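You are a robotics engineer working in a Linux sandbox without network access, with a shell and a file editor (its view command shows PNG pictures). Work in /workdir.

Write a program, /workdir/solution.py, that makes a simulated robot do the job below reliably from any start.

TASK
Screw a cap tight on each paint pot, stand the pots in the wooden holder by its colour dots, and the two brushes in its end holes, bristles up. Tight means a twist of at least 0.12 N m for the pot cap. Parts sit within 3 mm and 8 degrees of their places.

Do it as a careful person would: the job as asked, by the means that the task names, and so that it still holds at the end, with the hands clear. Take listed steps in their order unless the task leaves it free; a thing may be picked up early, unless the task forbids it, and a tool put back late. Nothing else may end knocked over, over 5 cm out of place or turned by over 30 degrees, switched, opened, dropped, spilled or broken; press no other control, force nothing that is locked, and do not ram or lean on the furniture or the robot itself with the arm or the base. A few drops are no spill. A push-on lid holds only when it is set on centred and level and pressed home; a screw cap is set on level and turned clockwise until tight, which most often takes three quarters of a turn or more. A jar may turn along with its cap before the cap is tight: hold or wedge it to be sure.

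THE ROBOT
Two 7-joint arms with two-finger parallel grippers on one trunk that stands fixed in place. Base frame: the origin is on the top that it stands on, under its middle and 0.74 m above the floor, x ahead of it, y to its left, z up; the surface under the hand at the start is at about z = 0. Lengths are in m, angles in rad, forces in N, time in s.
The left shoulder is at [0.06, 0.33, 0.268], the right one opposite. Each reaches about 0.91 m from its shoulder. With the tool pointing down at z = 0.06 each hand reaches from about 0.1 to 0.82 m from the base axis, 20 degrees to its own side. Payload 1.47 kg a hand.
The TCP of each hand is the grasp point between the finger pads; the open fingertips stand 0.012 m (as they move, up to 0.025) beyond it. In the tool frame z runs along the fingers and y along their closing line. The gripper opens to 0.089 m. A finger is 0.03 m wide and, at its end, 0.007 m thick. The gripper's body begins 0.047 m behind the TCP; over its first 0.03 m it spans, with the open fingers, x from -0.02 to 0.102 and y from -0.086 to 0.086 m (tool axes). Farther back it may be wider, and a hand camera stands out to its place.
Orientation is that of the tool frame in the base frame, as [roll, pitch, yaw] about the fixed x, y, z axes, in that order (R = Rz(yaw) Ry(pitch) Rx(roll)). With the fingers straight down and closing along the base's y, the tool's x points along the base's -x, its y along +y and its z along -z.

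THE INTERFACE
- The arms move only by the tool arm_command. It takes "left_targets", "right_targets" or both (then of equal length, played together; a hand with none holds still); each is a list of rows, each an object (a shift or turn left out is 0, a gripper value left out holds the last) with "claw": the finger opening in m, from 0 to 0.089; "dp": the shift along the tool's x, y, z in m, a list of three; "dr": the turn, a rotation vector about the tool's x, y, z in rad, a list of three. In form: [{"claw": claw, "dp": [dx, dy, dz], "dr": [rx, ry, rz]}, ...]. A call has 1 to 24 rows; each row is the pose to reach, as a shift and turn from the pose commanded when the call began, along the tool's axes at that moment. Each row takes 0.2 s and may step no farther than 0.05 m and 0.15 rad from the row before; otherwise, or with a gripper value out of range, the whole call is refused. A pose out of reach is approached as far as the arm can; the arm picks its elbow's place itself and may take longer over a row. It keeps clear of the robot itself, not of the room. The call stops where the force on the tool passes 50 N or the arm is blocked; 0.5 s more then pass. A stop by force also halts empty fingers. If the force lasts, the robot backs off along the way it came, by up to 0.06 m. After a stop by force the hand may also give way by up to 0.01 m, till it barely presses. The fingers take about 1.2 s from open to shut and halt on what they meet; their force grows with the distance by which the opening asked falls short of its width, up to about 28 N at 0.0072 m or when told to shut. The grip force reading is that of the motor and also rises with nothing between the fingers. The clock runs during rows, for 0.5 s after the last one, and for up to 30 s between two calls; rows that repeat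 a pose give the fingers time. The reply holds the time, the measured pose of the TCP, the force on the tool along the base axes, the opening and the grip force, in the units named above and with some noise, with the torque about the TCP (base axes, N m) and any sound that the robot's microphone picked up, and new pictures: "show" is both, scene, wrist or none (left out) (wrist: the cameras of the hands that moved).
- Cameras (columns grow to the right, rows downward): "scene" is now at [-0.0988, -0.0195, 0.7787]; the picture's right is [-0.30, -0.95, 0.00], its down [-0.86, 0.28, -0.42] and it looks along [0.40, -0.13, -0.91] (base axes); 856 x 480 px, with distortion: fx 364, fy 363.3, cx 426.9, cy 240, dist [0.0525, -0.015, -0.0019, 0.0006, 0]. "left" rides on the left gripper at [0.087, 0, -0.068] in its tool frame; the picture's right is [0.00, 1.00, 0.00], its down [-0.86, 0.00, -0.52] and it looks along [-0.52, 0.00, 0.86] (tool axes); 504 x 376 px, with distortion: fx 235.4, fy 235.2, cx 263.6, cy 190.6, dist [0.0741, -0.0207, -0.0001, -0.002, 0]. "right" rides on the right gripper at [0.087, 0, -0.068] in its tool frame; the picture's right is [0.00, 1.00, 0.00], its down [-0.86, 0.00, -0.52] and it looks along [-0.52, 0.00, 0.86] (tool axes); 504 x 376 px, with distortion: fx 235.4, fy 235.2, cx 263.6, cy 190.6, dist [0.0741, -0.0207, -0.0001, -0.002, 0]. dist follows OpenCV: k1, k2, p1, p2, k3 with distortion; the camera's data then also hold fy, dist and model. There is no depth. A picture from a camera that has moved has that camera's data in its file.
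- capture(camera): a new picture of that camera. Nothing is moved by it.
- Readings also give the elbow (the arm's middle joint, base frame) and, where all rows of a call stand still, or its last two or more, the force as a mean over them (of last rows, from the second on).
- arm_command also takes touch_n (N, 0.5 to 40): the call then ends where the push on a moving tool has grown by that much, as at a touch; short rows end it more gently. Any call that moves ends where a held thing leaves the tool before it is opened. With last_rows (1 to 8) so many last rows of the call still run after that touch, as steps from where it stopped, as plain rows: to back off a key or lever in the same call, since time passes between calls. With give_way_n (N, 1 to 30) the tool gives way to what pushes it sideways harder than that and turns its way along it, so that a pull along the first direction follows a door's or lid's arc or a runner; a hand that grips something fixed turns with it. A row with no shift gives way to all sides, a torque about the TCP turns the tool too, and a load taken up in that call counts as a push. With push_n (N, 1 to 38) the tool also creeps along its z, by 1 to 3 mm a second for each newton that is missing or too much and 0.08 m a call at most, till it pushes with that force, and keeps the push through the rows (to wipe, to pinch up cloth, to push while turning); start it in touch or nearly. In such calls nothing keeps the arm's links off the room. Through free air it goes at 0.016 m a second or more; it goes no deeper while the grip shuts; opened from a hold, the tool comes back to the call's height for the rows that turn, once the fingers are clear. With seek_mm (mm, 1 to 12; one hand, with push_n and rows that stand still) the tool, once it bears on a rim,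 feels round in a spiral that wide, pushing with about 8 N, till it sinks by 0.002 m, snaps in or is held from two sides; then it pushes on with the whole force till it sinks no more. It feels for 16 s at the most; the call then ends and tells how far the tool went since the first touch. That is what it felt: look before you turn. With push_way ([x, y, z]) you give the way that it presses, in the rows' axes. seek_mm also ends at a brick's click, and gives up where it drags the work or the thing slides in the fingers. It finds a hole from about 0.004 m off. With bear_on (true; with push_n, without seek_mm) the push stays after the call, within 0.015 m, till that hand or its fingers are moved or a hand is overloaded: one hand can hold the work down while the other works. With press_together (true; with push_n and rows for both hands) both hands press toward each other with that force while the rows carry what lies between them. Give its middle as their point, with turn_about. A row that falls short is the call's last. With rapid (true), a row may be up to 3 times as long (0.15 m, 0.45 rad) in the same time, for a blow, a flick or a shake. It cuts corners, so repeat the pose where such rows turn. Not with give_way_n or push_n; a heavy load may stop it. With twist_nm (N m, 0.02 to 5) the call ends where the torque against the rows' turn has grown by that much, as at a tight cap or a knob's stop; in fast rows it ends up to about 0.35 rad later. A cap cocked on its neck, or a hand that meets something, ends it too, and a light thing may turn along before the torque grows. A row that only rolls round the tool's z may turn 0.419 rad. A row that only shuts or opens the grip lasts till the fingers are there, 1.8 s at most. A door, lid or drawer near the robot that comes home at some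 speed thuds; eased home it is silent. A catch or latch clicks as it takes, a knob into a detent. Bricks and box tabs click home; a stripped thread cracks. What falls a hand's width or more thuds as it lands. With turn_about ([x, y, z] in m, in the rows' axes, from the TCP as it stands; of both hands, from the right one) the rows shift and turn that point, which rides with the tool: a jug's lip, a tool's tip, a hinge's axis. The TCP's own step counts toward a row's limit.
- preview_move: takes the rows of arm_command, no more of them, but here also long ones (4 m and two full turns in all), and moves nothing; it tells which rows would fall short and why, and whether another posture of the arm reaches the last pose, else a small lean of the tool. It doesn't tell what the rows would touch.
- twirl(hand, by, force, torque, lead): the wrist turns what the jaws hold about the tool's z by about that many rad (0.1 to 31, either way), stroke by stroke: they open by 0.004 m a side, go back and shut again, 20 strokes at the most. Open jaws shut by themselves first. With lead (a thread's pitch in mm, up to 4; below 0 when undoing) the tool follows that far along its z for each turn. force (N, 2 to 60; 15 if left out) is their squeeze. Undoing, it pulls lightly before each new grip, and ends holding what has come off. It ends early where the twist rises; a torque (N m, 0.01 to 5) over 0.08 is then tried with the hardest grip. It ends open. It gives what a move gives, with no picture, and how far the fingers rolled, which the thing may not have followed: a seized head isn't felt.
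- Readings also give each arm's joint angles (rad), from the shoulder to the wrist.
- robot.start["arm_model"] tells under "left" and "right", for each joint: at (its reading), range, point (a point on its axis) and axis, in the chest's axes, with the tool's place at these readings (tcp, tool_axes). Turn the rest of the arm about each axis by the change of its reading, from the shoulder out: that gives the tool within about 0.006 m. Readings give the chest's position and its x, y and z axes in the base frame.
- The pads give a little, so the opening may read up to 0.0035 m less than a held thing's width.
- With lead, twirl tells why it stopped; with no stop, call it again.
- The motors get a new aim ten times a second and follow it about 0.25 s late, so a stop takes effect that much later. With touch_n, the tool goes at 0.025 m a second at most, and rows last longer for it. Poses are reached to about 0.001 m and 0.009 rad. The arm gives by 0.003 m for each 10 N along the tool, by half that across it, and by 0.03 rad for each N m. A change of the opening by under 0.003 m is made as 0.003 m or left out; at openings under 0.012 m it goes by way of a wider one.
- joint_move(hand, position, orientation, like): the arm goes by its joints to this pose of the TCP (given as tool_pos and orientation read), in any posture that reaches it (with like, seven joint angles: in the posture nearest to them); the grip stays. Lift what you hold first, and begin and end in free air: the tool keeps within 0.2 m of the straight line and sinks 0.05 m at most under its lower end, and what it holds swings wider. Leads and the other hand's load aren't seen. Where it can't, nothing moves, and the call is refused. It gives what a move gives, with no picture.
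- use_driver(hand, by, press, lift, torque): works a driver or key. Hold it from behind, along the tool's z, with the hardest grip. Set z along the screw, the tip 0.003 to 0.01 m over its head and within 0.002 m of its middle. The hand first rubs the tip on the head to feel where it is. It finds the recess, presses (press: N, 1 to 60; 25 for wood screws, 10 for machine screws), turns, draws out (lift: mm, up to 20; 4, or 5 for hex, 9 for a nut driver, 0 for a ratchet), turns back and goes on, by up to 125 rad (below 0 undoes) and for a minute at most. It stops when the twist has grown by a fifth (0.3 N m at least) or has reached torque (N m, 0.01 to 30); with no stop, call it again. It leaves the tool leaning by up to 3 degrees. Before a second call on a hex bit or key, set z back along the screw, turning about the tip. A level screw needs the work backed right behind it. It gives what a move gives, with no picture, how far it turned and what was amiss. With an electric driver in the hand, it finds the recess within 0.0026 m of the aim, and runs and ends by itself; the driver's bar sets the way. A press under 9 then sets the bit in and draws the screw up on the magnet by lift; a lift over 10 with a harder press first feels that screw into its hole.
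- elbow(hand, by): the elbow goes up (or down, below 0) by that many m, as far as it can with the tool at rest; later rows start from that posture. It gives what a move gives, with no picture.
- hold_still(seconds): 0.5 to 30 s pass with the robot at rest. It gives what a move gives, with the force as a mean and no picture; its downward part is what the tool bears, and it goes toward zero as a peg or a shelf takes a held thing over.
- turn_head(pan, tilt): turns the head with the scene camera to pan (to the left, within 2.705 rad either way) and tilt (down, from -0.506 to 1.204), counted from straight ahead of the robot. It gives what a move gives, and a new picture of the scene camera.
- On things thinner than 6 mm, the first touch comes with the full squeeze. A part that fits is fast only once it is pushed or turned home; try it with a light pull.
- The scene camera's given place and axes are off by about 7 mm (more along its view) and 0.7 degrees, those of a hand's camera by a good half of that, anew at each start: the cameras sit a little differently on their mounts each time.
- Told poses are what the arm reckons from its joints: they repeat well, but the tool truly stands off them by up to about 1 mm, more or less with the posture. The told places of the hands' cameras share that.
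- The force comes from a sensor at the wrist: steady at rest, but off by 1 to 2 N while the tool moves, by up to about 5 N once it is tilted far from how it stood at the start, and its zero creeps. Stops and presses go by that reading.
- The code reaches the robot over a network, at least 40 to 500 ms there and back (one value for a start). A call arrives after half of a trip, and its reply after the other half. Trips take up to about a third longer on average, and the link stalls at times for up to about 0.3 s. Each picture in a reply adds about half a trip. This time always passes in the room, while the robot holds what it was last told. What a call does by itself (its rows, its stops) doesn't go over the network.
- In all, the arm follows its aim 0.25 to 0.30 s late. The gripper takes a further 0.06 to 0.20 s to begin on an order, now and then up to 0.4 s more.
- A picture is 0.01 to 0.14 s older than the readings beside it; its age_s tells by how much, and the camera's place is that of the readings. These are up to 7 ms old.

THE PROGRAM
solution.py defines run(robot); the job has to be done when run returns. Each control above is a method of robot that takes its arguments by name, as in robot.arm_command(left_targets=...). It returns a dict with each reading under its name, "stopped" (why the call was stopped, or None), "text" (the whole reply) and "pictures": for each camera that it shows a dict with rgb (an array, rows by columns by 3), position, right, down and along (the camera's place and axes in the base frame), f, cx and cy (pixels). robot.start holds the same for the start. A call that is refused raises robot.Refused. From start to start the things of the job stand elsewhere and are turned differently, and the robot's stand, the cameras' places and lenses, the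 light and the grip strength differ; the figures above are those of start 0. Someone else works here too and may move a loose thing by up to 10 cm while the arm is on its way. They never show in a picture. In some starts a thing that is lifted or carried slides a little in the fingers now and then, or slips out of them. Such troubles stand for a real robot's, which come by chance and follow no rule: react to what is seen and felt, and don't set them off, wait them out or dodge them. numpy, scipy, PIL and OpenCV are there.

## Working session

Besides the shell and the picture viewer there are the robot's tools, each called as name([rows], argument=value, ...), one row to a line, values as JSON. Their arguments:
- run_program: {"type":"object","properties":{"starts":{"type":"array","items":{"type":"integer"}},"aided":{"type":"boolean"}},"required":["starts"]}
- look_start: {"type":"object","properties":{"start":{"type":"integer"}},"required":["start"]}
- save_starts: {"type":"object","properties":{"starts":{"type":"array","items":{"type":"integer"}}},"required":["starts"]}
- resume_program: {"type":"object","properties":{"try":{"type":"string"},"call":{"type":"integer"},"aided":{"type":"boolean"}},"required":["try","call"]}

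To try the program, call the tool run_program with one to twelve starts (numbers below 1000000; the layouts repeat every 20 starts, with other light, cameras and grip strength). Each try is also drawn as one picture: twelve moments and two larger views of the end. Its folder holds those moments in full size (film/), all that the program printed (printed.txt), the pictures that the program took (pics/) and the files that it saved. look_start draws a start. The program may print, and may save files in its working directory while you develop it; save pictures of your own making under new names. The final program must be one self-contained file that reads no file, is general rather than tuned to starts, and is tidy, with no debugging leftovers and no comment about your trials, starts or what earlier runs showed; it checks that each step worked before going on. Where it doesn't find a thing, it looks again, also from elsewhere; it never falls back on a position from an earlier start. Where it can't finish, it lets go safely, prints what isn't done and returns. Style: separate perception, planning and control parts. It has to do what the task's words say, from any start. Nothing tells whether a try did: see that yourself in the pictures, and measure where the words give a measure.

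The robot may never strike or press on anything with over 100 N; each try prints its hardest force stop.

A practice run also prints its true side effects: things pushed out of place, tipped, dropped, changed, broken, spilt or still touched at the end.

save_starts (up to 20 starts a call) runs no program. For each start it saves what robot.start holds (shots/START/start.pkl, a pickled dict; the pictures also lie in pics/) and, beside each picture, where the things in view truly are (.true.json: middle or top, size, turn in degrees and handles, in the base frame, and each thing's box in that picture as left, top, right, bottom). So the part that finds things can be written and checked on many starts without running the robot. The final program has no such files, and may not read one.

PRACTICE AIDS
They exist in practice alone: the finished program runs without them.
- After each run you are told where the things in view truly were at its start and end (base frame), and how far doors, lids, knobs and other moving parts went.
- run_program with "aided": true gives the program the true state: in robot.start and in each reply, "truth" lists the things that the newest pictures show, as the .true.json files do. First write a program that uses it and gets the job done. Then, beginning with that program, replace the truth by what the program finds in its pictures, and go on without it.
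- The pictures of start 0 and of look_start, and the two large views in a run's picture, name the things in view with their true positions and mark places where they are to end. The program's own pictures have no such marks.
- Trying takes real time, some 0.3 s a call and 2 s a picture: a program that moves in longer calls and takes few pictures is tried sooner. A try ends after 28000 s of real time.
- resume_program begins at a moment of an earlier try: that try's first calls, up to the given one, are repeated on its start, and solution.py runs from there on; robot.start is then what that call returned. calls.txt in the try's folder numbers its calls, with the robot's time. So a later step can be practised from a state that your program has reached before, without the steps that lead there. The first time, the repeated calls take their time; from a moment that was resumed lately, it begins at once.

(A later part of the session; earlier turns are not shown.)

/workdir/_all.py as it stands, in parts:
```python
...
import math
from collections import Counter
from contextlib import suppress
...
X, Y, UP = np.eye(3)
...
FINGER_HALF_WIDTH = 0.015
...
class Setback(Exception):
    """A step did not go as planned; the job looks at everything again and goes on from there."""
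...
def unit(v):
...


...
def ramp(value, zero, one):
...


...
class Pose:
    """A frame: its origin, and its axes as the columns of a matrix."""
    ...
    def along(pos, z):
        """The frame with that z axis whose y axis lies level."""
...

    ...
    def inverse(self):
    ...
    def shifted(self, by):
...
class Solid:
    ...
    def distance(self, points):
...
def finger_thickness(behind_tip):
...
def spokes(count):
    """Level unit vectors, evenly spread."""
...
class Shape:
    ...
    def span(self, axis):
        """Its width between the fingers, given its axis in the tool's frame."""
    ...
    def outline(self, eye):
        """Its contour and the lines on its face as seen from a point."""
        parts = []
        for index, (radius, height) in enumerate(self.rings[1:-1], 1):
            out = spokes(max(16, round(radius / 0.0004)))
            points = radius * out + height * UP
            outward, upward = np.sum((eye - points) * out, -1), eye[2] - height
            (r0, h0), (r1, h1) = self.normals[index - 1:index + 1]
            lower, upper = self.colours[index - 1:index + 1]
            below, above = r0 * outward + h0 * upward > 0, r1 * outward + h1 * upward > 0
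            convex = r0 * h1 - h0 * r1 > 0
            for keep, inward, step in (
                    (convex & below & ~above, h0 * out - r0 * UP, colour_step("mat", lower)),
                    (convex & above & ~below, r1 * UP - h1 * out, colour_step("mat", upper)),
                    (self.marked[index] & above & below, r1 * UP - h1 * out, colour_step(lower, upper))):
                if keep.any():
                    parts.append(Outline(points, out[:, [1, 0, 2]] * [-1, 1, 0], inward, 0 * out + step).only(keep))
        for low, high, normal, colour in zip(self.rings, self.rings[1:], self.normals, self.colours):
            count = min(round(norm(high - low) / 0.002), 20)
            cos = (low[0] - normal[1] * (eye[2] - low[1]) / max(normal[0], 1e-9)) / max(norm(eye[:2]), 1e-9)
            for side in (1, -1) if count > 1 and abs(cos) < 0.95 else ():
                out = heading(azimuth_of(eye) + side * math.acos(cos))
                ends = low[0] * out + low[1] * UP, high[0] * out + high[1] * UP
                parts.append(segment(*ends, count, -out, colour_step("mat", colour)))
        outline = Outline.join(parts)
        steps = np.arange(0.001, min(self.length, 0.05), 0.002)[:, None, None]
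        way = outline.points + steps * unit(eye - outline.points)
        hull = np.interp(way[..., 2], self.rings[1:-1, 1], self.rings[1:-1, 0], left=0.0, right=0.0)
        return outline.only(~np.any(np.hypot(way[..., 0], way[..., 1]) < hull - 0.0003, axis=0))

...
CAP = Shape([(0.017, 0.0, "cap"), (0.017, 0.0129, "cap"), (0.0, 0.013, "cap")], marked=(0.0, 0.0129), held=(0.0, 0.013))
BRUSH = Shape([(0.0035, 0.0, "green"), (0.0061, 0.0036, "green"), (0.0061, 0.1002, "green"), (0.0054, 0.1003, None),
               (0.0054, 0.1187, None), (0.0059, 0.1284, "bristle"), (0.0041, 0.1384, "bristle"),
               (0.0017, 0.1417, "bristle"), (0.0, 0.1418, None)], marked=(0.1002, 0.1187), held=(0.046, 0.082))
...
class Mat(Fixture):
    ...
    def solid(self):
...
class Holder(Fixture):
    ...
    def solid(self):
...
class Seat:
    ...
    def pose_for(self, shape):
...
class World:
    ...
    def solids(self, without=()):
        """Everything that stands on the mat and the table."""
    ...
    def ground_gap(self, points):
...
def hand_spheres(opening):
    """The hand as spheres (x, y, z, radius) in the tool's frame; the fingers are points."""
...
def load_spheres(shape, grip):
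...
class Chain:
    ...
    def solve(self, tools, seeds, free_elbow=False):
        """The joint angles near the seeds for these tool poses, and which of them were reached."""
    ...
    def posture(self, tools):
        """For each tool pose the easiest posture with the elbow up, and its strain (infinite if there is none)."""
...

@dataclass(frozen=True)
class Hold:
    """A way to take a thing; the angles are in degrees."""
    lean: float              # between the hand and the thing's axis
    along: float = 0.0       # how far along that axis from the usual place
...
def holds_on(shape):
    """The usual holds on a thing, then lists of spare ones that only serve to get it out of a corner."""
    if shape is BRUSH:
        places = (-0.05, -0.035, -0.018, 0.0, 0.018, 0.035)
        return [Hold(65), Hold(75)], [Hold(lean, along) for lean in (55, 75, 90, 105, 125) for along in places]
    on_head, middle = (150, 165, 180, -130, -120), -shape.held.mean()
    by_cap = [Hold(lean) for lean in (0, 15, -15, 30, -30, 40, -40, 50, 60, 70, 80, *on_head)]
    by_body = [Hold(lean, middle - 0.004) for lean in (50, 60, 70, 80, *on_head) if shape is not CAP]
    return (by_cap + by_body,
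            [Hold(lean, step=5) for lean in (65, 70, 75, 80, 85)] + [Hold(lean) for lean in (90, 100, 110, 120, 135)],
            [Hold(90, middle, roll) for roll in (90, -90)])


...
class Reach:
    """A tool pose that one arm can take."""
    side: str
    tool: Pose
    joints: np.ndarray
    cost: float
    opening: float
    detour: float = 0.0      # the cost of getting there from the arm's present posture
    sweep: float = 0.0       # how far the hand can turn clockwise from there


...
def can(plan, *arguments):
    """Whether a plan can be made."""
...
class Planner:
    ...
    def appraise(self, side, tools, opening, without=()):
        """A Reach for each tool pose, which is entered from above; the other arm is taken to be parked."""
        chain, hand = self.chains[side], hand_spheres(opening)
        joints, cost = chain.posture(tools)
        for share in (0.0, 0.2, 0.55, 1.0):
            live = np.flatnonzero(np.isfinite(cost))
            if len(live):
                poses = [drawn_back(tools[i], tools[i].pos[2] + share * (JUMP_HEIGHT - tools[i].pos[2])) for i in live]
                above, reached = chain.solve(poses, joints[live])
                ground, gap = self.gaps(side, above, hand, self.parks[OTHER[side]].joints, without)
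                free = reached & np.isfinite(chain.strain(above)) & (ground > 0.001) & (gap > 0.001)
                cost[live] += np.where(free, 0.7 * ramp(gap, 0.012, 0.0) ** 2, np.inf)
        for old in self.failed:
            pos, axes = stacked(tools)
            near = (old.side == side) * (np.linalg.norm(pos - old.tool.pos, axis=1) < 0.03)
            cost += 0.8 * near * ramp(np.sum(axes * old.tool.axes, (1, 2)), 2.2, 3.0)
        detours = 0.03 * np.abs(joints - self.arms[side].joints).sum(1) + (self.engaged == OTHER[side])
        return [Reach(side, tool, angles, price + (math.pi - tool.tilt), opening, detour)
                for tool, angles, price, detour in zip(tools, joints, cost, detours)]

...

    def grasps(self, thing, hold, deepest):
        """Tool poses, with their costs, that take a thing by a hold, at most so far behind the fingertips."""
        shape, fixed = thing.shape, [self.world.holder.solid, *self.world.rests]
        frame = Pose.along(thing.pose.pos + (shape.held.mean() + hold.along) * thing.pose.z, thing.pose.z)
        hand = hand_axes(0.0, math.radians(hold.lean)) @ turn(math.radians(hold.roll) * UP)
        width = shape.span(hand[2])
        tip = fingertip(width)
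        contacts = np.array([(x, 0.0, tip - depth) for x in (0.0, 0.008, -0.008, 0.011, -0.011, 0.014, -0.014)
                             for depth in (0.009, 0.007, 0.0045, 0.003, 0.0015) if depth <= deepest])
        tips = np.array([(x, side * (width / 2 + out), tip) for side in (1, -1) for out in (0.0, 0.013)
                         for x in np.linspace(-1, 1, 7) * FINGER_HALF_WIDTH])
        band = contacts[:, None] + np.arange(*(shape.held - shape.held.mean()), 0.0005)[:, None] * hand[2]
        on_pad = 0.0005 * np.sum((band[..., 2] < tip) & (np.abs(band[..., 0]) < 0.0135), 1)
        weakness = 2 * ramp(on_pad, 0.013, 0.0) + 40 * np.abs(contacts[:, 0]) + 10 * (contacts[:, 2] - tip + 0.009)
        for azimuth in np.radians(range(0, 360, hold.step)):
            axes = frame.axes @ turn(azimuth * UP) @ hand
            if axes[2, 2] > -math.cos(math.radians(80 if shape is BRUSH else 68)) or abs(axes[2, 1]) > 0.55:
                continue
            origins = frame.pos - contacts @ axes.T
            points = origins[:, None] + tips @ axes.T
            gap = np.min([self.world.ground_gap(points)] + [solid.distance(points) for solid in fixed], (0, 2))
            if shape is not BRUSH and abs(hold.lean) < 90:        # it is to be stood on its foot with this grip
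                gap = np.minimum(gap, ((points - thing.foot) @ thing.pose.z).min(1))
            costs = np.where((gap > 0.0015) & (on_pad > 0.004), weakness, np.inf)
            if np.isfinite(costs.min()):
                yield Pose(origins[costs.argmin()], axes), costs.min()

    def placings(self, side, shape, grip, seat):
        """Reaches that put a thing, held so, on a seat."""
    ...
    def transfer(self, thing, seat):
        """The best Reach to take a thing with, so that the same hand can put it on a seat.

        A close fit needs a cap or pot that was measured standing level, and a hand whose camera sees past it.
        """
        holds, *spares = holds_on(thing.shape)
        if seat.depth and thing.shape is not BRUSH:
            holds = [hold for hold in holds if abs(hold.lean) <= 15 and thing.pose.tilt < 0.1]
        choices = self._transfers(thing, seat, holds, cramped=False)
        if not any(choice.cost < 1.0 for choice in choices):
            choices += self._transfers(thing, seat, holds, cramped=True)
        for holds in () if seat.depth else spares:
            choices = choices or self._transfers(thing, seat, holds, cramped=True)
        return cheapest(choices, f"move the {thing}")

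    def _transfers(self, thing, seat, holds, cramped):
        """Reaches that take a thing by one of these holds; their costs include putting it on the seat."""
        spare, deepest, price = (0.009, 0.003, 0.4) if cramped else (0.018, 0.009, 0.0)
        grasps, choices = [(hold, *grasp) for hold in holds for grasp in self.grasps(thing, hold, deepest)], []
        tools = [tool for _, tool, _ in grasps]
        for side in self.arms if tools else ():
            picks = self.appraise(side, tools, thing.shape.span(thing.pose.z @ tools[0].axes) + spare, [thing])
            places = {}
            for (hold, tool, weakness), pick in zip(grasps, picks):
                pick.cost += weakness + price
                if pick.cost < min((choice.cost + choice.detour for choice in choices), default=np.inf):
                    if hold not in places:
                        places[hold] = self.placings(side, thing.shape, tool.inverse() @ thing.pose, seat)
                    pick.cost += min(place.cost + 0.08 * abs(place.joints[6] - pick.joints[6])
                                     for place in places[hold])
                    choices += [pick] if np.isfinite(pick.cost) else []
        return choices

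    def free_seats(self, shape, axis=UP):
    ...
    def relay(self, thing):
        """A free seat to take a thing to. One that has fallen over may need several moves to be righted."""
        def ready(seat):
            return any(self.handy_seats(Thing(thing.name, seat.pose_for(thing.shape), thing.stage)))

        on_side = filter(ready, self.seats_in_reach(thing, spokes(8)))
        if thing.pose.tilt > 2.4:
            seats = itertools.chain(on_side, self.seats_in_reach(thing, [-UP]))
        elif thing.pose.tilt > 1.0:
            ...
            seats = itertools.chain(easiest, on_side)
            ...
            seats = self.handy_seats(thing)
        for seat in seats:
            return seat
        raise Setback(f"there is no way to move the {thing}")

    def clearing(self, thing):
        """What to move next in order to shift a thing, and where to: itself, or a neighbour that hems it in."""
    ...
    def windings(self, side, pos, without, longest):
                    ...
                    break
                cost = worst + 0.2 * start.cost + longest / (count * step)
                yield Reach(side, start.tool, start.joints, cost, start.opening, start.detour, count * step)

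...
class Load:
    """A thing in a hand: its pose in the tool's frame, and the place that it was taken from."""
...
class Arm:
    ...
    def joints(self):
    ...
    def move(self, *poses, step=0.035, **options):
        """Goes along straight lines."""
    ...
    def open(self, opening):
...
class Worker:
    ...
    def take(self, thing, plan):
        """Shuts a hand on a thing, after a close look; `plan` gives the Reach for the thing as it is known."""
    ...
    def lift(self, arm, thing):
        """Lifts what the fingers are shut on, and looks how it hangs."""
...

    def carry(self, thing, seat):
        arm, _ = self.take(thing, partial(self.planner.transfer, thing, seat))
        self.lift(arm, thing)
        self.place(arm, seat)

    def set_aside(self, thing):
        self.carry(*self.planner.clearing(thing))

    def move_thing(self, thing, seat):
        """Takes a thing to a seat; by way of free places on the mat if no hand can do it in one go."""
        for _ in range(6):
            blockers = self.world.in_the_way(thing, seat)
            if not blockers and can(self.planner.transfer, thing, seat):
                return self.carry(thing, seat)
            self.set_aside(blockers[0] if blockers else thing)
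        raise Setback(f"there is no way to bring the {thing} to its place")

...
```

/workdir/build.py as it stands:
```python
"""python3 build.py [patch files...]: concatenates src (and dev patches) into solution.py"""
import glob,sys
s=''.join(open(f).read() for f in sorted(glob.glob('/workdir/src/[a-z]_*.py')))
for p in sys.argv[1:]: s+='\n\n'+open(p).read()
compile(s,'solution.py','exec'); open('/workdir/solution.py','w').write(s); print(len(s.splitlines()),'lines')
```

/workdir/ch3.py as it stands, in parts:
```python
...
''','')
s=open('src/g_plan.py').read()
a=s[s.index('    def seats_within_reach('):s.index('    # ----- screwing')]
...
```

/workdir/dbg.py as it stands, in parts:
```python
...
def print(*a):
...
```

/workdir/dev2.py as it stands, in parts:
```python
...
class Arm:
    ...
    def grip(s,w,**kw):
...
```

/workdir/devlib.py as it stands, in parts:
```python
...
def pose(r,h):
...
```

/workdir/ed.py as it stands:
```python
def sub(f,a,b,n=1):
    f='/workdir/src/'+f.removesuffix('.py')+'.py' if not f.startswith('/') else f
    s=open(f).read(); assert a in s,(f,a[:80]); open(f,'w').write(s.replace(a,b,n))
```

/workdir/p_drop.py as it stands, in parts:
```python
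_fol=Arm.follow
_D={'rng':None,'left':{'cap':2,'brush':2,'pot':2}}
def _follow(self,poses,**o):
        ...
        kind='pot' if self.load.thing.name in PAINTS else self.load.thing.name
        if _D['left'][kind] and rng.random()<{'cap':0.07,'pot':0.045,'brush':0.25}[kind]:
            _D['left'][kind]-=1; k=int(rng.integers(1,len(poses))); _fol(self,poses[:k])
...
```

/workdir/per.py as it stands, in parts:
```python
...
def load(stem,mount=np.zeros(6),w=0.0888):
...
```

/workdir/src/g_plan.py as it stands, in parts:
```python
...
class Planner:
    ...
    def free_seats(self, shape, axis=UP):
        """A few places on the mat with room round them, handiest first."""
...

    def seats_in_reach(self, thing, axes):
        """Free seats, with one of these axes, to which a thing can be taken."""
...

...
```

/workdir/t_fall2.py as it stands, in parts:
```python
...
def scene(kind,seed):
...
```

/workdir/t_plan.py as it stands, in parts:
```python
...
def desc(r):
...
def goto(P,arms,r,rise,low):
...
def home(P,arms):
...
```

```bash
cd /workdir && cat > tidy2.py <<'EOF'
from ed import sub
sub('g_plan','''

@dataclass(frozen=True)
class Hold:''','''
ROOMY = 0.004               # a grasp with less room round the hand may fail through errors of measurement


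@dataclass(frozen=True)
class Hold:''')
sub('g_plan','''    """The usual holds on a thing, then lists of spare ones that only serve to get it out of a corner."""''',
'''    """The usual holds on a thing, and spare ones that only serve to get it out of a corner."""''')
sub('g_plan','''    by_body = [Hold(lean, middle - 0.004) for lean in (50, 60, 70, 80, *on_head) if shape is not CAP]
    return (by_cap + by_body,
            [Hold(lean, step=5) for lean in (65, 70, 75, 80, 85)] + [Hold(lean) for lean in (90, 100, 110, 120, 135)],
            [Hold(90, middle, roll) for roll in (90, -90)])
''','''    by_ends = [Hold(90, middle, roll) for roll in (90, -90)]
    if shape is CAP:
        flat = [Hold(lean, step=5) for lean in (65, 70, 75, 80, 85)]
        return by_cap, by_ends + flat + [Hold(lean) for lean in (90, 100, 110, 120, 135)]
    body = middle - 0.004
    by_body = [Hold(lean, body) for lean in (50, 60, 70, 80, *on_head)]
    return by_cap + by_body, by_ends + [Hold(lean, along) for lean in (90, 105, 120, 135) for along in (0.0, body)]
''')
sub('g_plan','''    detour: float = 0.0      # the cost of getting there from the arm's present posture
''','''    detour: float = 0.0      # the cost of getting there from the arm's present posture
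    room: float = 1.0        # the least gap to other things on the way in
''')
sub('g_plan','''        joints, cost = chain.posture(tools)
        for share''','''        (joints, cost), room = chain.posture(tools), np.ones(len(tools))
        for share''')
sub('g_plan','''np.inf)
        for old in self.failed:''','''np.inf)
                room[live] = np.minimum(room[live], gap)
        for old in self.failed:''')
sub('g_plan','''        return [Reach(side, tool, angles, price + (math.pi - tool.tilt), opening, detour)
                for tool, angles, price, detour in zip(tools, joints, cost, detours)]''',
'''        return [Reach(side, tool, joints[i], cost[i] + (math.pi - tool.tilt), opening, detours[i], room[i])
                for i, tool in enumerate(tools)]''')
sub('g_plan','''                cost = worst + 0.2 * start.cost + longest / (count * step)
                yield Reach(side, start.tool, start.joints, cost, start.opening, start.detour, count * step)''',
'''                yield replace(start, cost=worst + 0.2 * start.cost + longest / (count * step), sweep=count * step)''')
sub('g_plan','''    def grasps(self, thing, hold, deepest):
        """Tool poses, with their costs, that take a thing by a hold, at most so far behind the fingertips."""
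        shape, fixed = thing.shape, [self.world.holder.solid, *self.world.rests]
        frame = Pose.along(thing.pose.pos + (shape.held.mean() + hold.along) * thing.pose.z, thing.pose.z)
''','''    def grasps(self, thing, hold, deepest, spare):
        """Tool poses, with their costs, that take a thing by a hold.

        It lies at most `deepest` behind the fingertips, which come in `spare` wider than it is.
        """
        shape, world = thing.shape, self.world
        frame = Pose.along(thing.pose.pos + (shape.held.mean() + hold.along) * thing.pose.z, thing.pose.z)
        near = [solid for solid in world.solids([thing]) + world.rests if solid.distance(frame.pos) < 0.06]
''')
sub('g_plan','''for side in (1, -1) for out in (0.0, 0.013)
                         for x in np.linspace(-1, 1, 7) * FINGER_HALF_WIDTH])''','''for side in (1, -1)
                         for out in (0.0, spare / 2 + finger_thickness(0.0))
                         for x in np.linspace(-1, 1, 7) * FINGER_HALF_WIDTH])''')
sub('g_plan','''            gap = np.min([self.world.ground_gap(points)] + [solid.distance(points) for solid in fixed], (0, 2))
            if shape is not BRUSH and abs(hold.lean) < 90:        # it is to be stood on its foot with this grip
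                gap = np.minimum(gap, ((points - thing.foot) @ thing.pose.z).min(1))
            costs = np.where((gap > 0.0015) & (on_pad > 0.004), weakness, np.inf)
            if np.isfinite(costs.min()):
                yield Pose(origins[costs.argmin()], axes), costs.min()
''','''            room = np.min([points[..., 0] * 0 + 1] + [solid.distance(points) for solid in near], (0, 2))
            gap = np.minimum(room, world.ground_gap(points).min(1))
            if shape is not BRUSH and abs(hold.lean) < 90:        # it is to be stood on its foot with this grip
                gap = np.minimum(gap, ((points - thing.foot) @ thing.pose.z).min(1))
            costs = np.where((gap > 0.0015) & (on_pad > 0.004), weakness, np.inf)
            best = np.argmin(costs + ramp(room, 1.5 * ROOMY, 0.0))
            if np.isfinite(costs[best]):
                yield Pose(origins[best], axes), costs[best]
''')
sub('g_plan','''        holds, *spares = holds_on(thing.shape)
        if seat.depth and thing.shape is not BRUSH:
            holds = [hold for hold in holds if abs(hold.lean) <= 15 and thing.pose.tilt < 0.1]
        choices = self._transfers(thing, seat, holds, cramped=False)
        if not any(choice.cost < 1.0 for choice in choices):
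            choices += self._transfers(thing, seat, holds, cramped=True)
        for holds in () if seat.depth else spares:
            choices = choices or self._transfers(thing, seat, holds, cramped=True)
        return''','''        usual, spare = holds_on(thing.shape)
        if seat.depth and thing.shape is not BRUSH:
            usual = [hold for hold in usual if abs(hold.lean) <= 15 and thing.pose.tilt < 0.1]
        choices = self._transfers(thing, seat, usual, cramped=False)
        if not any(choice.cost < 1.0 for choice in choices):
            choices += self._transfers(thing, seat, usual, cramped=True)
        for cramped in () if seat.depth else (False, True):
            if not any(choice.room > ROOMY for choice in choices):
                choices += self._transfers(thing, seat, spare, cramped)
        return''')
sub('g_plan','''        grasps, choices = [(hold, *grasp) for hold in holds for grasp in self.grasps(thing, hold, deepest)], []
        tools = [tool for _, tool, _ in grasps]
        for side in self.arms if tools else ():
            picks = self.appraise(side, tools, thing.shape.span(thing.pose.z @ tools[0].axes) + spare, [thing])
            places = {}
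            for (hold, tool, weakness), pick in zip(grasps, picks):
                pick.cost += weakness + price
                if pick.cost < min((choice.cost + choice.detour for choice in choices), default=np.inf):
                    if hold not in places:
                        places[hold] = self.placings(side, thing.shape, tool.inverse() @ thing.pose, seat)
                    pick.cost += min(place.cost + 0.08 * abs(place.joints[6] - pick.joints[6])
                                     for place in places[hold])
                    choices += [pick] if np.isfinite(pick.cost) else []
        return choices
''','''        by_width, choices, places = defaultdict(list), [], {}
        for hold in holds:
            for tool, weakness in self.grasps(thing, hold, deepest, spare):
                by_width[thing.shape.span(thing.pose.z @ tool.axes)].append((hold, tool, weakness))
        for side, (width, grasps) in itertools.product(self.arms, by_width.items()):
            picks = self.appraise(side, [tool for _, tool, _ in grasps], width + spare, [thing])
            for (hold, tool, weakness), pick in zip(grasps, picks):
                pick.cost += weakness + price + 2.0 * ramp(pick.room, ROOMY, 0.001)
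                if pick.cost < min((choice.cost + choice.detour for choice in choices), default=np.inf):
                    if (side, hold) not in places:
                        places[side, hold] = self.placings(side, thing.shape, tool.inverse() @ thing.pose, seat)
                    pick.cost += min(place.cost + 0.08 * abs(place.joints[6] - pick.joints[6])
                                     for place in places[side, hold])
                    choices += [pick] if np.isfinite(pick.cost) else []
        return choices
''')
sub('a_base','from collections import Counter','from collections import Counter, defaultdict')
sub('g_plan','''        for seat in seats:
            return seat
        raise Setback(f"there is no way to move the {thing}")

    def clearing''','''        tight = []
        for seat in itertools.islice(seats, 12):
            if self.transfer(thing, seat).room > ROOMY:
                return seat
            tight.append(seat)
        for seat in tight:
            return seat
        raise Setback(f"there is no way to move the {thing}")

    def clearing''')
sub('i_work','''    def carry(self, thing, seat):
        arm, _ = self.take(thing, partial(self.planner.transfer, thing, seat))
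        self.lift(arm, thing)
        self.place(arm, seat)
''','''    def carry(self, thing, seat):
        """Takes a thing to a seat, or to a free one if a close look rules that out; returns where it went."""
        def plan():
            nonlocal seat
            with suppress(Setback):
                return self.planner.transfer(thing, seat)
            seat = self.planner.relay(thing)
            return self.planner.transfer(thing, seat)

        arm, _ = self.take(thing, plan)
        self.lift(arm, thing)
        self.place(arm, seat)
        return seat
''')
sub('i_work','''            if not blockers and can(self.planner.transfer, thing, seat):
                return self.carry(thing, seat)
            self.set_aside(blockers[0] if blockers else thing)
''','''            if blockers or not can(self.planner.transfer, thing, seat):
                self.set_aside(blockers[0] if blockers else thing)
            elif self.carry(thing, seat) is seat:
                return
''')
EOF
python3 tidy2.py && python3 build.py && (python3 t_plan.py 0 3 15 | sed 's/ [0-9.]*s$//' > o1.txt; diff o1.txt o2.txt | cut -c1-200 | head -30)
```

```text
2292 lines
8c8
<   cap [ 179. -282.] t0 l az15 tilt15 c5.27 o52 Jh0.21 g [ 8.   0.  21.4] -> l az90 tilt15 c1.13 o46 h0.21 
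---
>   cap [ 179. -282.] t0 l az15 tilt15 c4.24 o52 Jh0.21 g [ 8.   0.  21.4] -> l az90 tilt15 c1.13 o46 h0.21 
```

```bash
cd /workdir && time timeout 575 python3 t_fall2.py pot 0 1 2 3 4 5 14 18 19 22 23 24 26 29 30 32 34 38 39 | cut -c1-230
```

```text
Counter({'ok2': 12, 'ok1': 4, 'SETBACK there is no way to set down the red pot': 1, 'SETBACK there is no way to set down the yellow pot': 1})
ok2 1 L9 front rel [-52. -58.] az-89 t90 21s [r az1 tilt15 c1.25 o55 lean90 gap 8] [l az-158 tilt50 c2.65 o52 lean40 gap 14]
ok1 2 L16 back rel [ 62. 119.] az-42 t90 12s [l az-33 tilt33 c3.92 o43 lean60 gap 5]
ok2 3 L16 any rel [-58. 159.] az-0 t90 23s [l az2 tilt18 c0.64 o52 lean80 gap 10] [l az-158 tilt50 c2.47 o52 lean40 gap 14]
ok1 4 L14 front rel [-58. 165.] az1 t90 15s [l az-12 tilt42 c3.42 o52 lean50 gap 4]
ok1 5 L13 front rel [-62. -31.] az19 t90 14s [r az19 tilt30 c3.51 o43 lean60 gap 4]
ok2 14 L3 any rel [ 52. -27.] az92 t90 17s [r az2 tilt0 c0.58 o64 lean90 gap 10] [r az17 tilt25 c3.53 o43 lean70 gap 10]
ok2 18 L17 any rel [158. 193.] az88 t90 17s [r az178 tilt0 c0.86 o64 lean90 gap 7] [l az-158 tilt50 c2.68 o52 lean40 gap 14]
ok2 19 L11 front rel [-63. -22.] az-30 t90 23s [l az-28 tilt18 c1.41 o43 lean80 gap 6] [l az-158 tilt50 c2.65 o52 lean40 gap 14]
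SETBACK there is no way to set down the red pot 22 L15 back rel [51. -8.] az-180 t180 22s [r az165 tilt30 c3.37 o52 lean150 gap 4]
ok2 23 L0 back rel [  61. -101.] az-125 t90 24s [r az-35 tilt0 c1.58 o55 lean90 gap 4] [l az-158 tilt50 c2.48 o52 lean40 gap 14]
ok2 24 L7 back rel [ 58. -21.] az63 t90 36s [r az153 tilt0 c1.25 o55 lean90 gap 5] [l az23 tilt30 c2.54 o52 lean60 gap 7]
ok2 26 L17 back rel [  52. -112.] az-91 t90 16s [r az-1 tilt0 c0.66 o64 lean90 gap 11] [l az-158 tilt50 c2.49 o52 lean40 gap 10]
SETBACK there is no way to set down the yellow pot 29 L18 front rel [-51. -36.] az-180 t180 22s [r az15 tilt30 c3.56 o52 lean150 gap 4]
ok2 30 L2 back rel [52.  2.] az92 t90 20s [l az2 tilt0 c0.57 o64 lean90 gap 10] [l az-158 tilt50 c2.56 o52 lean40 gap 14]
ok2 32 L17 any rel [-51.  38.] az-180 t180 55s [l az-165 tilt50 c4.07 o43 lean130 gap 4] [r az121 tilt33 c2.96 o52 lean60 gap 19]
ok2 34 L1 back rel [ 51. -38.] az-180 t180 69s [r az-180 tilt30 c4.59 o43 lean150 gap 4] [r az112 tilt30 c2.39 o52 lean60 gap 14]
ok2 38 L4 back rel [ 53. -34.] az-95 t90 16s [r az-5 tilt0 c0.78 o64 lean90 gap 5] [l az22 tilt10 c3.00 o52 lean80 gap 9]
ok1 39 L19 back rel [ 59. 162.] az173 t90 11s [l az173 tilt30 c4.06 o43 lean60 gap 5]
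real	3m57.577s
user	7m13.946s
sys	0m0.253s
```

```bash
cd /workdir && cat > tidy2.py <<'EOF'
from ed import sub
sub('g_plan','''                    if (side, hold) not in places:
                        places[side, hold] = self.placings(side, thing.shape, tool.inverse() @ thing.pose, seat)
                    pick.cost += min(place.cost + 0.08 * abs(place.joints[6] - pick.joints[6])
                                     for place in places[side, hold])
''','''                    grip = tool.inverse() @ thing.pose
                    key = side, hold, *grip.pos.round(4)
                    places[key] = places.get(key) or self.placings(side, thing.shape, grip, seat)
                    pick.cost += min(place.cost + 0.08 * abs(place.joints[6] - pick.joints[6]) for place in places[key])
''')
EOF
python3 tidy2.py && python3 build.py && time timeout 575 python3 t_fall2.py pot 0 22 29 $(seq 40 63) | cut -c1-230
```

```text
2292 lines
Counter({'ok2': 12, 'ok1': 11, 'ok0': 1, 'SETBACK there is no way to set down the blue pot': 1, 'ok1 TIGHT': 1})
ok2 22 L15 back rel [51. -8.] az-180 t180 60s [r az-180 tilt30 c3.89 o43 lean150 gap 4] [r az112 tilt30 c2.97 o52 lean60 gap 33]
ok2 29 L18 front rel [-51. -36.] az-180 t180 59s [r az-180 tilt30 c3.77 o52 lean150 gap 9] [r az118 tilt25 c3.99 o43 lean70 gap 34]
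ok1 40 L11 top rel [-8. 31.] az-111 t90 44s [r az-111 tilt40 c2.51 o52 lean50 gap 6]
ok2 41 L13 front rel [-51.  90.] az-180 t180 75s [r az-180 tilt30 c3.03 o52 lean150 gap 9] [r az112 tilt30 c2.32 o52 lean60 gap 41]
ok1 42 L1 back rel [ 58. -19.] az0 t90 13s [l az0 tilt10 c4.84 o52 lean80 gap 8]
ok1 43 L10 front rel [-58. -75.] az-178 t90 26s [r az-178 tilt40 c2.48 o52 lean50 gap 25]
ok1 44 L13 front rel [-58. -55.] az-179 t90 18s [r az-179 tilt30 c2.45 o52 lean60 gap 24]
ok2 45 L18 front rel [ -51. -127.] az-180 t180 64s [r az-15 tilt45 c4.12 o43 lean135 gap 5] [l az110 tilt18 c3.90 o52 lean80 gap 19]
ok2 46 L10 back rel [58. 94.] az-2 t90 48s [l az-2 tilt10 c0.75 o52 lean80 gap 8] [l az23 tilt30 c3.01 o43 lean60 gap 8]
ok1 47 L1 front rel [ -60. -102.] az-12 t90 12s [r az-12 tilt30 c3.59 o43 lean60 gap 4]
ok2 48 L2 front rel [-51.  10.] az-92 t90 16s [r az-2 tilt0 c0.55 o64 lean90 gap 9] [l az22 tilt10 c2.97 o52 lean80 gap 11]
ok2 49 L0 back rel [ 51. 169.] az-90 t90 63s [l az99 tilt33 c3.39 o52 lean120 gap 5] [r az68 tilt30 c2.50 o52 lean60 gap 14]
ok2 50 L15 front rel [-51.  19.] az-180 t180 65s [l az-165 tilt50 c3.99 o43 lean130 gap 4] [l az-113 tilt50 c2.84 o52 lean40 gap 11]
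ok2 51 L7 back rel [ 55. 104.] az-77 t90 26s [r az13 tilt0 c0.71 o64 lean90 gap 5] [l az23 tilt30 c2.50 o52 lean60 gap 7]
ok1 52 L19 front rel [-61. -35.] az-162 t90 11s [l az-162 tilt10 c3.07 o52 lean80 gap 18]
ok1 53 L15 top rel [  6. -95.] az-1 t90 35s [r az-1 tilt30 c2.51 o52 lean60 gap 7]
ok0 54 L6 top rel [-16.  81.] az0 t0 1s
SETBACK there is no way to set down the blue pot 55 L19 top rel [-23. -48.] az177 t90 45s [r az177 tilt50 c2.79 o52 lean40 gap 10]
ok1 56 L7 top rel [  4. -72.] az3 t90 13s [r az3 tilt30 c3.24 o43 lean60 gap 5]
ok1 TIGHT 57 L1 back rel [ 59. 157.] az174 t90 49s [r az-178 tilt33 c5.18 o52 lean60 gap 3 TIGHT]
ok1 58 L10 back rel [ 60. -66.] az-56 t90 37s [r az-56 tilt10 c5.40 o43 lean80 gap 3]
ok2 59 L15 back rel [  50. -168.] az67 t90 25s [r az-23 tilt0 c0.15 o64 lean90 gap 15] [l az-158 tilt50 c2.64 o52 lean40 gap 14]
ok2 60 L3 back rel [ 51. 167.] az-88 t90 19s [r az2 tilt0 c0.73 o64 lean90 gap 11] [l az17 tilt25 c3.94 o43 lean70 gap 10]
ok1 61 L8 any rel [-59.  49.] az-178 t90 16s [r az-178 tilt10 c2.89 o52 lean80 gap 24]
ok1 62 L8 front rel [-58.  47.] az1 t90 12s [r az1 tilt30 c3.34 o52 lean60 gap 6]
ok2 63 L9 front rel [-52. -19.] az88 t90 26s [r az-2 tilt0 c0.54 o64 lean90 gap 10] [l az-158 tilt50 c2.65 o52 lean40 gap 14]
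real	8m2.886s
user	14m38.372s
sys	0m0.708s
```

```bash
cd /workdir && cat > tidy2.py <<'EOF'
from ed import sub
import re
s=open('src/g_plan.py').read()
a=s.index('    def seats_in_reach'); b=s.index('    def clearing')
s=s[:a]+'''    def moves(self, thing, axes):
        """The ways to take a thing to a free seat with one of these axes, as (Reach, Seat)."""
        for seat in (seat for axis in axes for seat in self.free_seats(thing.shape, axis)):
            with suppress(Setback):
                yield self.transfer(thing, seat), seat

    def handy_moves(self, thing):
        """Moves after which a thing is as it is best taken: a brush lying, a pot upright, a cap flat."""
        if thing.shape is BRUSH:
            return self.moves(thing, (X, Y, -Y))
        if thing.shape is CAP:        # let go of aslant, a cap falls flat by itself
            return self.moves(thing, [UP, *unit(UP + 0.55 * spokes(6))])
        return self.moves(thing, [UP])

    def relay(self, thing):
        """A free seat to take a thing to. One that has fallen over may need several moves to be righted."""
        on_side = ((reach, seat) for reach, seat in self.moves(thing, spokes(8))
                   if any(self.handy_moves(replace(thing, pose=seat.pose_for(thing.shape)))))
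        if thing.pose.tilt > 2.4:
            moves = itertools.chain(on_side, self.moves(thing, [-UP]))
        elif thing.pose.tilt > 1.0:
            moves = itertools.chain(sorted(self.handy_moves(thing), key=lambda move: move[0].cost), on_side)
        else:
            moves = self.handy_moves(thing)
        tight = []
        for reach, seat in itertools.islice(moves, 12):
            if reach.room > ROOMY:
                return seat
            tight.append(seat)
        if not tight:
            raise Setback(f"there is no way to move the {thing}")
        return tight[0]

'''+s[b:]
open('src/g_plan.py','w').write(s)
EOF
python3 tidy2.py && python3 build.py && cat > t_m7.py <<'EOF'
from t_fall2 import *
from t_dbg import who
np.set_printoptions(precision=1,suppress=True,linewidth=200)
n,w,P,arms,th,mode=scene(sys.argv[1],int(sys.argv[2]))
home(P,arms); it,seat=P.clearing(th); r=P.transfer(it,seat); print(desc(r),r.joints,'seat',seat.pose_for(it.shape).pos*1e3,seat.axis)
goto(P,arms,r,0.06,0.17); a=arms[r.side]; a.tool=r.tool.shifted(0.04*UP); grip=r.tool.inverse()@it.pose; w.things.remove(it); a.load=Load(it,grip,r); a.opening=a.load.width
on=np.r_[hand_spheres(a.opening),load_spheres(it.shape,grip)]
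for pl in sorted(P.placings(r.side,it.shape,grip,seat),key=lambda x:x.cost)[:4]:
    print(desc(pl),pl.joints,pl.room)
    if np.isfinite(pl.cost): goto(P,arms,pl,0.022,0); a.tool=r.tool.shifted(0.04*UP); a.joints=P.chains[r.side].solve([a.tool],[r.joints])[0][0]
EOF
python3 t_m7.py pot 55 | cut -c1-200 | head -40
```

```text
2291 lines
r az177 tilt50 c2.79 o52 [ 1.3 -0.2  0.   3.  -1.5  0.9 -0.5] seat [182.  115.   32.1] (np.float64(0.0), np.float64(0.0), np.float64(1.0))
NO       [-0.6 -0.4  0.   2.4  0.   1.2 -0.6] [ 340. -535.  250.] post/10:163 cap/5:180 brush/5:209
NO       [-0.2 -0.5  0.   2.5 -0.1  1.2 -0.7] [ 360.9 -429.8  219.3] leaflet/-17:155 post/7:166 red pot/-64:175
NO       [ 0.2 -0.5  0.   2.6 -0.3  1.2 -0.7] [ 350.6 -337.5  194.4] red pot/-119:127 brush/-64:135 rest/-64:140
NO       [ 0.6 -0.5  0.   2.7 -0.4  1.2 -0.7] [ 321.  -262.5  174.7] red pot/-114:110 blue pot/-17:110 holder/-64:113
NO       [ 1.  -0.5  0.   2.8 -0.6  1.2 -0.7] [ 280.7 -202.9  159.7] blue pot/-17:82 holder/-69:98 post/-1:118
NO       [ 1.4 -0.5  0.   2.9 -0.7  1.2 -0.7] [ 232.8 -154.9  148.4] post/-1:11 post/-17:55 blue pot/-114:56
NO       [ 1.8 -0.6  0.   3.  -0.9  1.2 -0.8] [ 176.1 -117.   140. ] post/-1:7 post/-17:46 post/-17:47
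r az120 tilt40 c0.80 o46 [ 1.1  0.2  0.   2.5  1.5  0.6 -2.3] 0.041041387057346515
NO       [ 1.6 -0.6  0.   3.  -1.   1.1 -0.8] [ 216.  -119.2  140. ] post/-41:11 post/-57:51 post/-57:70
NO       [ 1.5 -0.5  0.   2.9 -0.7  1.  -1. ] [ 182.3 -132.8  110.1] post/-41:-4 post/-57:42 post/-57:50
NO       [ 1.4 -0.5  0.   2.9 -0.3  1.  -1.2] [ 144.7 -119.2   95.8] post/-41:10 post/-57:21 post/-57:38
NO       [ 1.3 -0.4  0.   2.8  0.1  0.9 -1.4] [119.9 -81.1  95.9] post/-57:-18 post/-57:25 post/-57:56
NO       [ 1.2 -0.3  0.   2.7  0.4  0.8 -1.6] [120.3 -28.1 107. ] post/-57:3 post/-104:10 post/-104:39
NO       [ 1.1 -0.2  0.   2.7  0.8  0.8 -1.8] [151.3  25.6 123.6] post/-104:36 post/-57:66 post/-104:67
NO       [ 1.  -0.1  0.   2.6  1.1  0.7 -2. ] [210.2  66.2 140. ] holder/-34:75 rest/-32:88 brush/-32:90
r az135 tilt40 c0.81 o46 [ 1.1  0.2  0.   2.4  1.2  0.7 -2.3] 0.038227792239006575
NO       [ 1.6 -0.6  0.   3.  -1.   1.1 -0.8] [ 216.  -119.2  140. ] post/-41:11 post/-57:51 post/-57:70
NO       [ 1.5 -0.5  0.   2.9 -0.7  1.1 -1.1] [ 193.7 -132.1  117.6] post/-41:-7 post/-57:42 holder/-31:57
NO       [ 1.4 -0.4  0.   2.8 -0.4  1.  -1.3] [ 165.  -121.7  104.8] post/-41:13 post/-57:24 post/-57:46
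NO       [ 1.3 -0.3  0.   2.7 -0.   1.  -1.5] [143.7 -87.9 102.2] post/-57:0 post/-57:25 post/-57:59
NO       [ 1.1 -0.2  0.   2.6  0.3  1.  -1.7] [141.6 -36.4 108.9] post/-57:17 post/-109:37 post/-104:66
NO       [ 1.  -0.1  0.   2.5  0.6  0.9 -1.9] [166.8  22.1 122.6] post/-104:52 post/-57:75 post/-104:80
NO       [ 0.9  0.   0.   2.4  1.   0.9 -2.1] [221.9  75.1 140. ] holder/-34:68 rest/-32:82 brush/-32:83
r az105 tilt40 c0.82 o46 [ 1.2  0.1  0.   2.5  1.9  0.4 -2.3] 0.03220305433124559
NO       [ 1.6 -0.6  0.   3.  -1.   1.1 -0.8] [ 216.  -119.2  140. ] post/-41:11 post/-57:51 post/-57:70
NO       [ 1.5 -0.5  0.   3.  -0.6  1.  -1. ] [ 167.1 -128.3  103.7] post/-41:-4 post/-57:38 post/-57:41
NO       [ 1.4 -0.5  0.   2.9 -0.2  0.9 -1.2] [ 118.9 -106.4   90.5] post/-57:-7 post/-57:14 post/-57:33
NO       [ 1.4 -0.4  0.   2.9  0.2  0.8 -1.4] [ 91.9 -60.6  96.2] post/-57:-45 post/-149:9 post/-1:34
NO       [ 1.3 -0.4  0.   2.8  0.6  0.7 -1.5] [ 97.8  -6.2 112.6] post/-104:-16 post/-57:-7 post/-104:14
NO       [ 1.2 -0.3  0.   2.8  1.   0.5 -1.7] [136.5  38.8 130. ] post/-104:27 post/-63:36 post/-106:63
NO       [ 1.2 -0.2  0.   2.7  1.4  0.4 -1.9] [196.6  60.5 140. ] post/-63:77 post/-63:78 holder/-33:83
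r az150 tilt40 c0.85 o46 [ 1.   0.3  0.   2.2  1.   0.9 -2.4] 0.0371117885166127
NO       [ 1.6 -0.6  0.   3.  -1.   1.1 -0.8] [ 216.  -119.2  140. ] post/-41:11 post/-57:51 post/-57:70
NO       [ 1.5 -0.5  0.   2.9 -0.7  1.1 -1.1] [ 202.4 -127.7  125.9] post/-41:-11 post/-57:41 holder/-31:60
NO       [ 1.4 -0.4  0.   2.7 -0.4  1.1 -1.3] [ 181.6 -116.6  116.2] post/-41:14 post/-57:25 post/-57:55
NO       [ 1.2 -0.2  0.   2.6 -0.1  1.1 -1.5] [164.5 -84.4 112.4] post/-57:13 post/-57:30 post/-57:67
NO       [ 1.1 -0.1  0.   2.5  0.2  1.1 -1.8] [161.7 -34.2 115.4] post/-57:31 post/-109:58 post/-10:88
NO       [ 1.   0.   0.   2.3  0.5  1.1 -2. ] [182.2  26.5 125. ] post/-104:69 post/-57:86 holder/-35:87
NO       [ 0.9  0.2  0.   2.2  0.8  1.1 -2.2] [230.8  86.8 140. ] holder/-35:64 rest/-33:74 brush/-33:76
```

```bash
cd /workdir && (timeout 3000 python3 t_fall2.py cap 40 | cut -c1-230 > f_cap.txt; timeout 3000 python3 t_fall2.py brush 40 | cut -c1-230 > f_brush.txt; cat f_cap.txt f_brush.txt)
```

```text
Still running in the background as job /tmp/bash_jobs.1000/bee5ae2d3add (pid 14836).
```

```bash
cd /workdir && sleep 240; cat f_cap.txt f_brush.txt
```

```text
Counter({'ok0': 17, 'ok3': 9, 'ok2': 5, 'ok1': 4, 'ok2 TIGHT': 2, 'ok3 TIGHT': 1, 'ok4': 1, 'LONG': 1})
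ok3 TIGHT 3 L16 any rel [-51. 165.] az-180 t180 123s [r az150 tilt0 c0.46 o52 lean180 gap 15] [r az105 tilt60 c4.71 o52 lean120 gap 8] [r az23 tilt5 c5.84 o43 lean85 gap 2 TIGHT]
ok2 TIGHT 9 L8 back rel [ 41. 123.] az-178 t90 184s [l az-175 tilt18 c3.06 o52 lean100 gap 3 TIGHT] [r az23 tilt20 c2.54 o52 lean70 gap 21]
ok2 TIGHT 23 L0 back rel [  51. -101.] az-125 t90 126s [r az-35 tilt15 c3.53 o31 lean90 gap 2 TIGHT] [r az23 tilt20 c2.54 o52 lean70 gap 21]
LONG 37 L3 back rel [  51. -126.] az-180 t180 211s [N r az45 tilt0 c0.01 o52 lean0 gap 11] [r az0 tilt0 c0.62 o52 lean180 gap 10] [r az75 tilt0 c0.38 o52 lean180 gap 21] [l az-150 tilt60 c4.85 o52 lean120 gap 9] [l az23 tilt0 c3.6
Counter({'ok1': 16, 'ok0': 14, 'NO RELAY': 10})
NO RELAY 0 L17 back rel [ 44. -68.] az-87 t90 28s
NO RELAY 2 L16 back rel [  44. -106.] az93 t90 22s
NO RELAY 3 L16 back rel [41. -7.] az-91 t90 28s
NO RELAY 4 L14 front rel [-43. 103.] az-93 t90 22s
NO RELAY 10 L15 any rel [ 161. -181.] az-93 t90 21s
NO RELAY 14 L3 back rel [41. 89.] az89 t90 25s
NO RELAY 17 L14 back rel [ 44. -24.] az-93 t90 28s
NO RELAY 23 L0 front rel [-41.  14.] az89 t90 26s
NO RELAY 36 L7 back rel [43. 12.] az-88 t90 30s
NO RELAY 38 L4 back rel [ 41. 114.] az90 t90 24s
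```

```bash
cd /workdir && cat > tidy2.py <<'EOF'
from ed import sub
sub('j_job','TRIES = 6                # for one step','TRIES = 10               # for one step')
sub('j_job','PATIENCE = 24 ','PATIENCE = 30 ')
sub('h_arm','-0.0035 < self.opening - width','-0.004 < self.opening - width')
EOF
python3 tidy2.py && python3 build.py && python3 lint.py && (python3 t_plan.py 0 3 15 | sed 's/ [0-9.]*s$//' > o1.txt; diff o1.txt o2.txt | cut -c1-200 | head) && sed -i "s/'left':{'cap':2,'brush':2,'pot':2}/'left':{'cap':1,'brush':1,'pot':4}/; s/'pot':0.045/'pot':0.075/" p_drop.py && python3 build.py dbg.py p_drop.py && sed -n 70,100p dbg.py | cut -c1-220
```

```text
2291 lines
undefined []
unused []
attrs? []
long []
8c8
<   cap [ 179. -282.] t0 l az15 tilt15 c5.27 o52 Jh0.21 g [ 8.   0.  21.4] -> l az90 tilt15 c1.13 o46 h0.21 
---
>   cap [ 179. -282.] t0 l az15 tilt15 c4.24 o52 Jh0.21 g [ 8.   0.  21.4] -> l az90 tilt15 c1.13 o46 h0.21 
2405 lines
def _stock(w,r,*a): return 'holder %s %.1f\n'%(w.holder.pose.pos*1e3,np.degrees(azimuth_of(w.holder.pose.axes[:,0])))+'\n'.join('         '+_th(t) for t in w.things)
_wrap(World,'take_stock',None,_stock)
_wrap(World,'track',None,lambda w,r,v,it,*a:'p%d '%v._pic+(_th(it) if isinstance(it,Thing) else 'holder %s %.2f'%(it.pose.pos*1e3,np.degrees(azimuth_of(it.pose.axes[:,0])))))
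_wrap(World,'track_holder',None,lambda w,r,v,*a:'p%d %s %.2f'%(v._pic,w.holder.pose.pos*1e3,np.degrees(azimuth_of(w.holder.pose.axes[:,0]))))
_wrap(Worker,'_calibrate',None,lambda w,r,*a:'mounts %s %s %s mat %s %.3f'%(w.arms['left'].mount*1e3,w.arms['right'].mount*1e3,w.rig.scene_mount*1e3,w.world.mat.pose.pos*1e3,w.world.mat.leaflet_foot))
_wrap(Worker,'travel',lambda w,r,g=None:_rd(r))
_wrap(Worker,'check_load',None,lambda w,r,arm:'p%d grip %s z %s %s'%(r._pic,arm.load.grip.pos*1e3,np.degrees(arm.load.grip.z),_th(arm.load.thing)))
_wrap(Arm,'clasp',None,lambda a,r,s:'%s %.4f tool %s'%(a.side,a.opening,a.tool.pos*1e3))
_wrap(Worker,'lower',None,lambda w,r,arm,seat,n:'%s off %s'%(r,(np.array(_S['calls'][-1 if r else -2][2][arm.side+'_tool_pos'])-w.seated_tool(arm,seat).pos)*1e3))
_wrap(Worker,'feel_in',None,lambda w,r,arm,seat:'%s off %s'%(r,(arm.tool.pos-w.seated_tool(arm,seat).pos)*1e3))
_tw=Arm.twist_about
_TW=[]
def _twa(self,p): r=_tw(self,p); _TW.append(r); return r
Arm.twist_about=_twa
def _tws(*a):
    x=np.reshape(_TW,(-1,2))*[1,-1]; x=(x-x[0])*100; _TW.clear(); return ' '.join('%.0f/%.0f'%tuple(p) for p in x[1:])
_wrap(Worker,'tighten',None,_tws)
for _n in ('survey','run_down','recover','set_aside','unload','withdraw'):
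    _wrap(Worker,_n,lambda *a,**k:'')
_run=run
def run(robot):
    t=_t.process_time()
    try: _run(robot)
    except Exception: print(_tb.format_exc())
    _log('cpu %.1f'%(_t.process_time()-t))
    _pk.dump(dict(rec=_S['rec'],calls=_S['calls']),open('rec.pkl','wb'))
```

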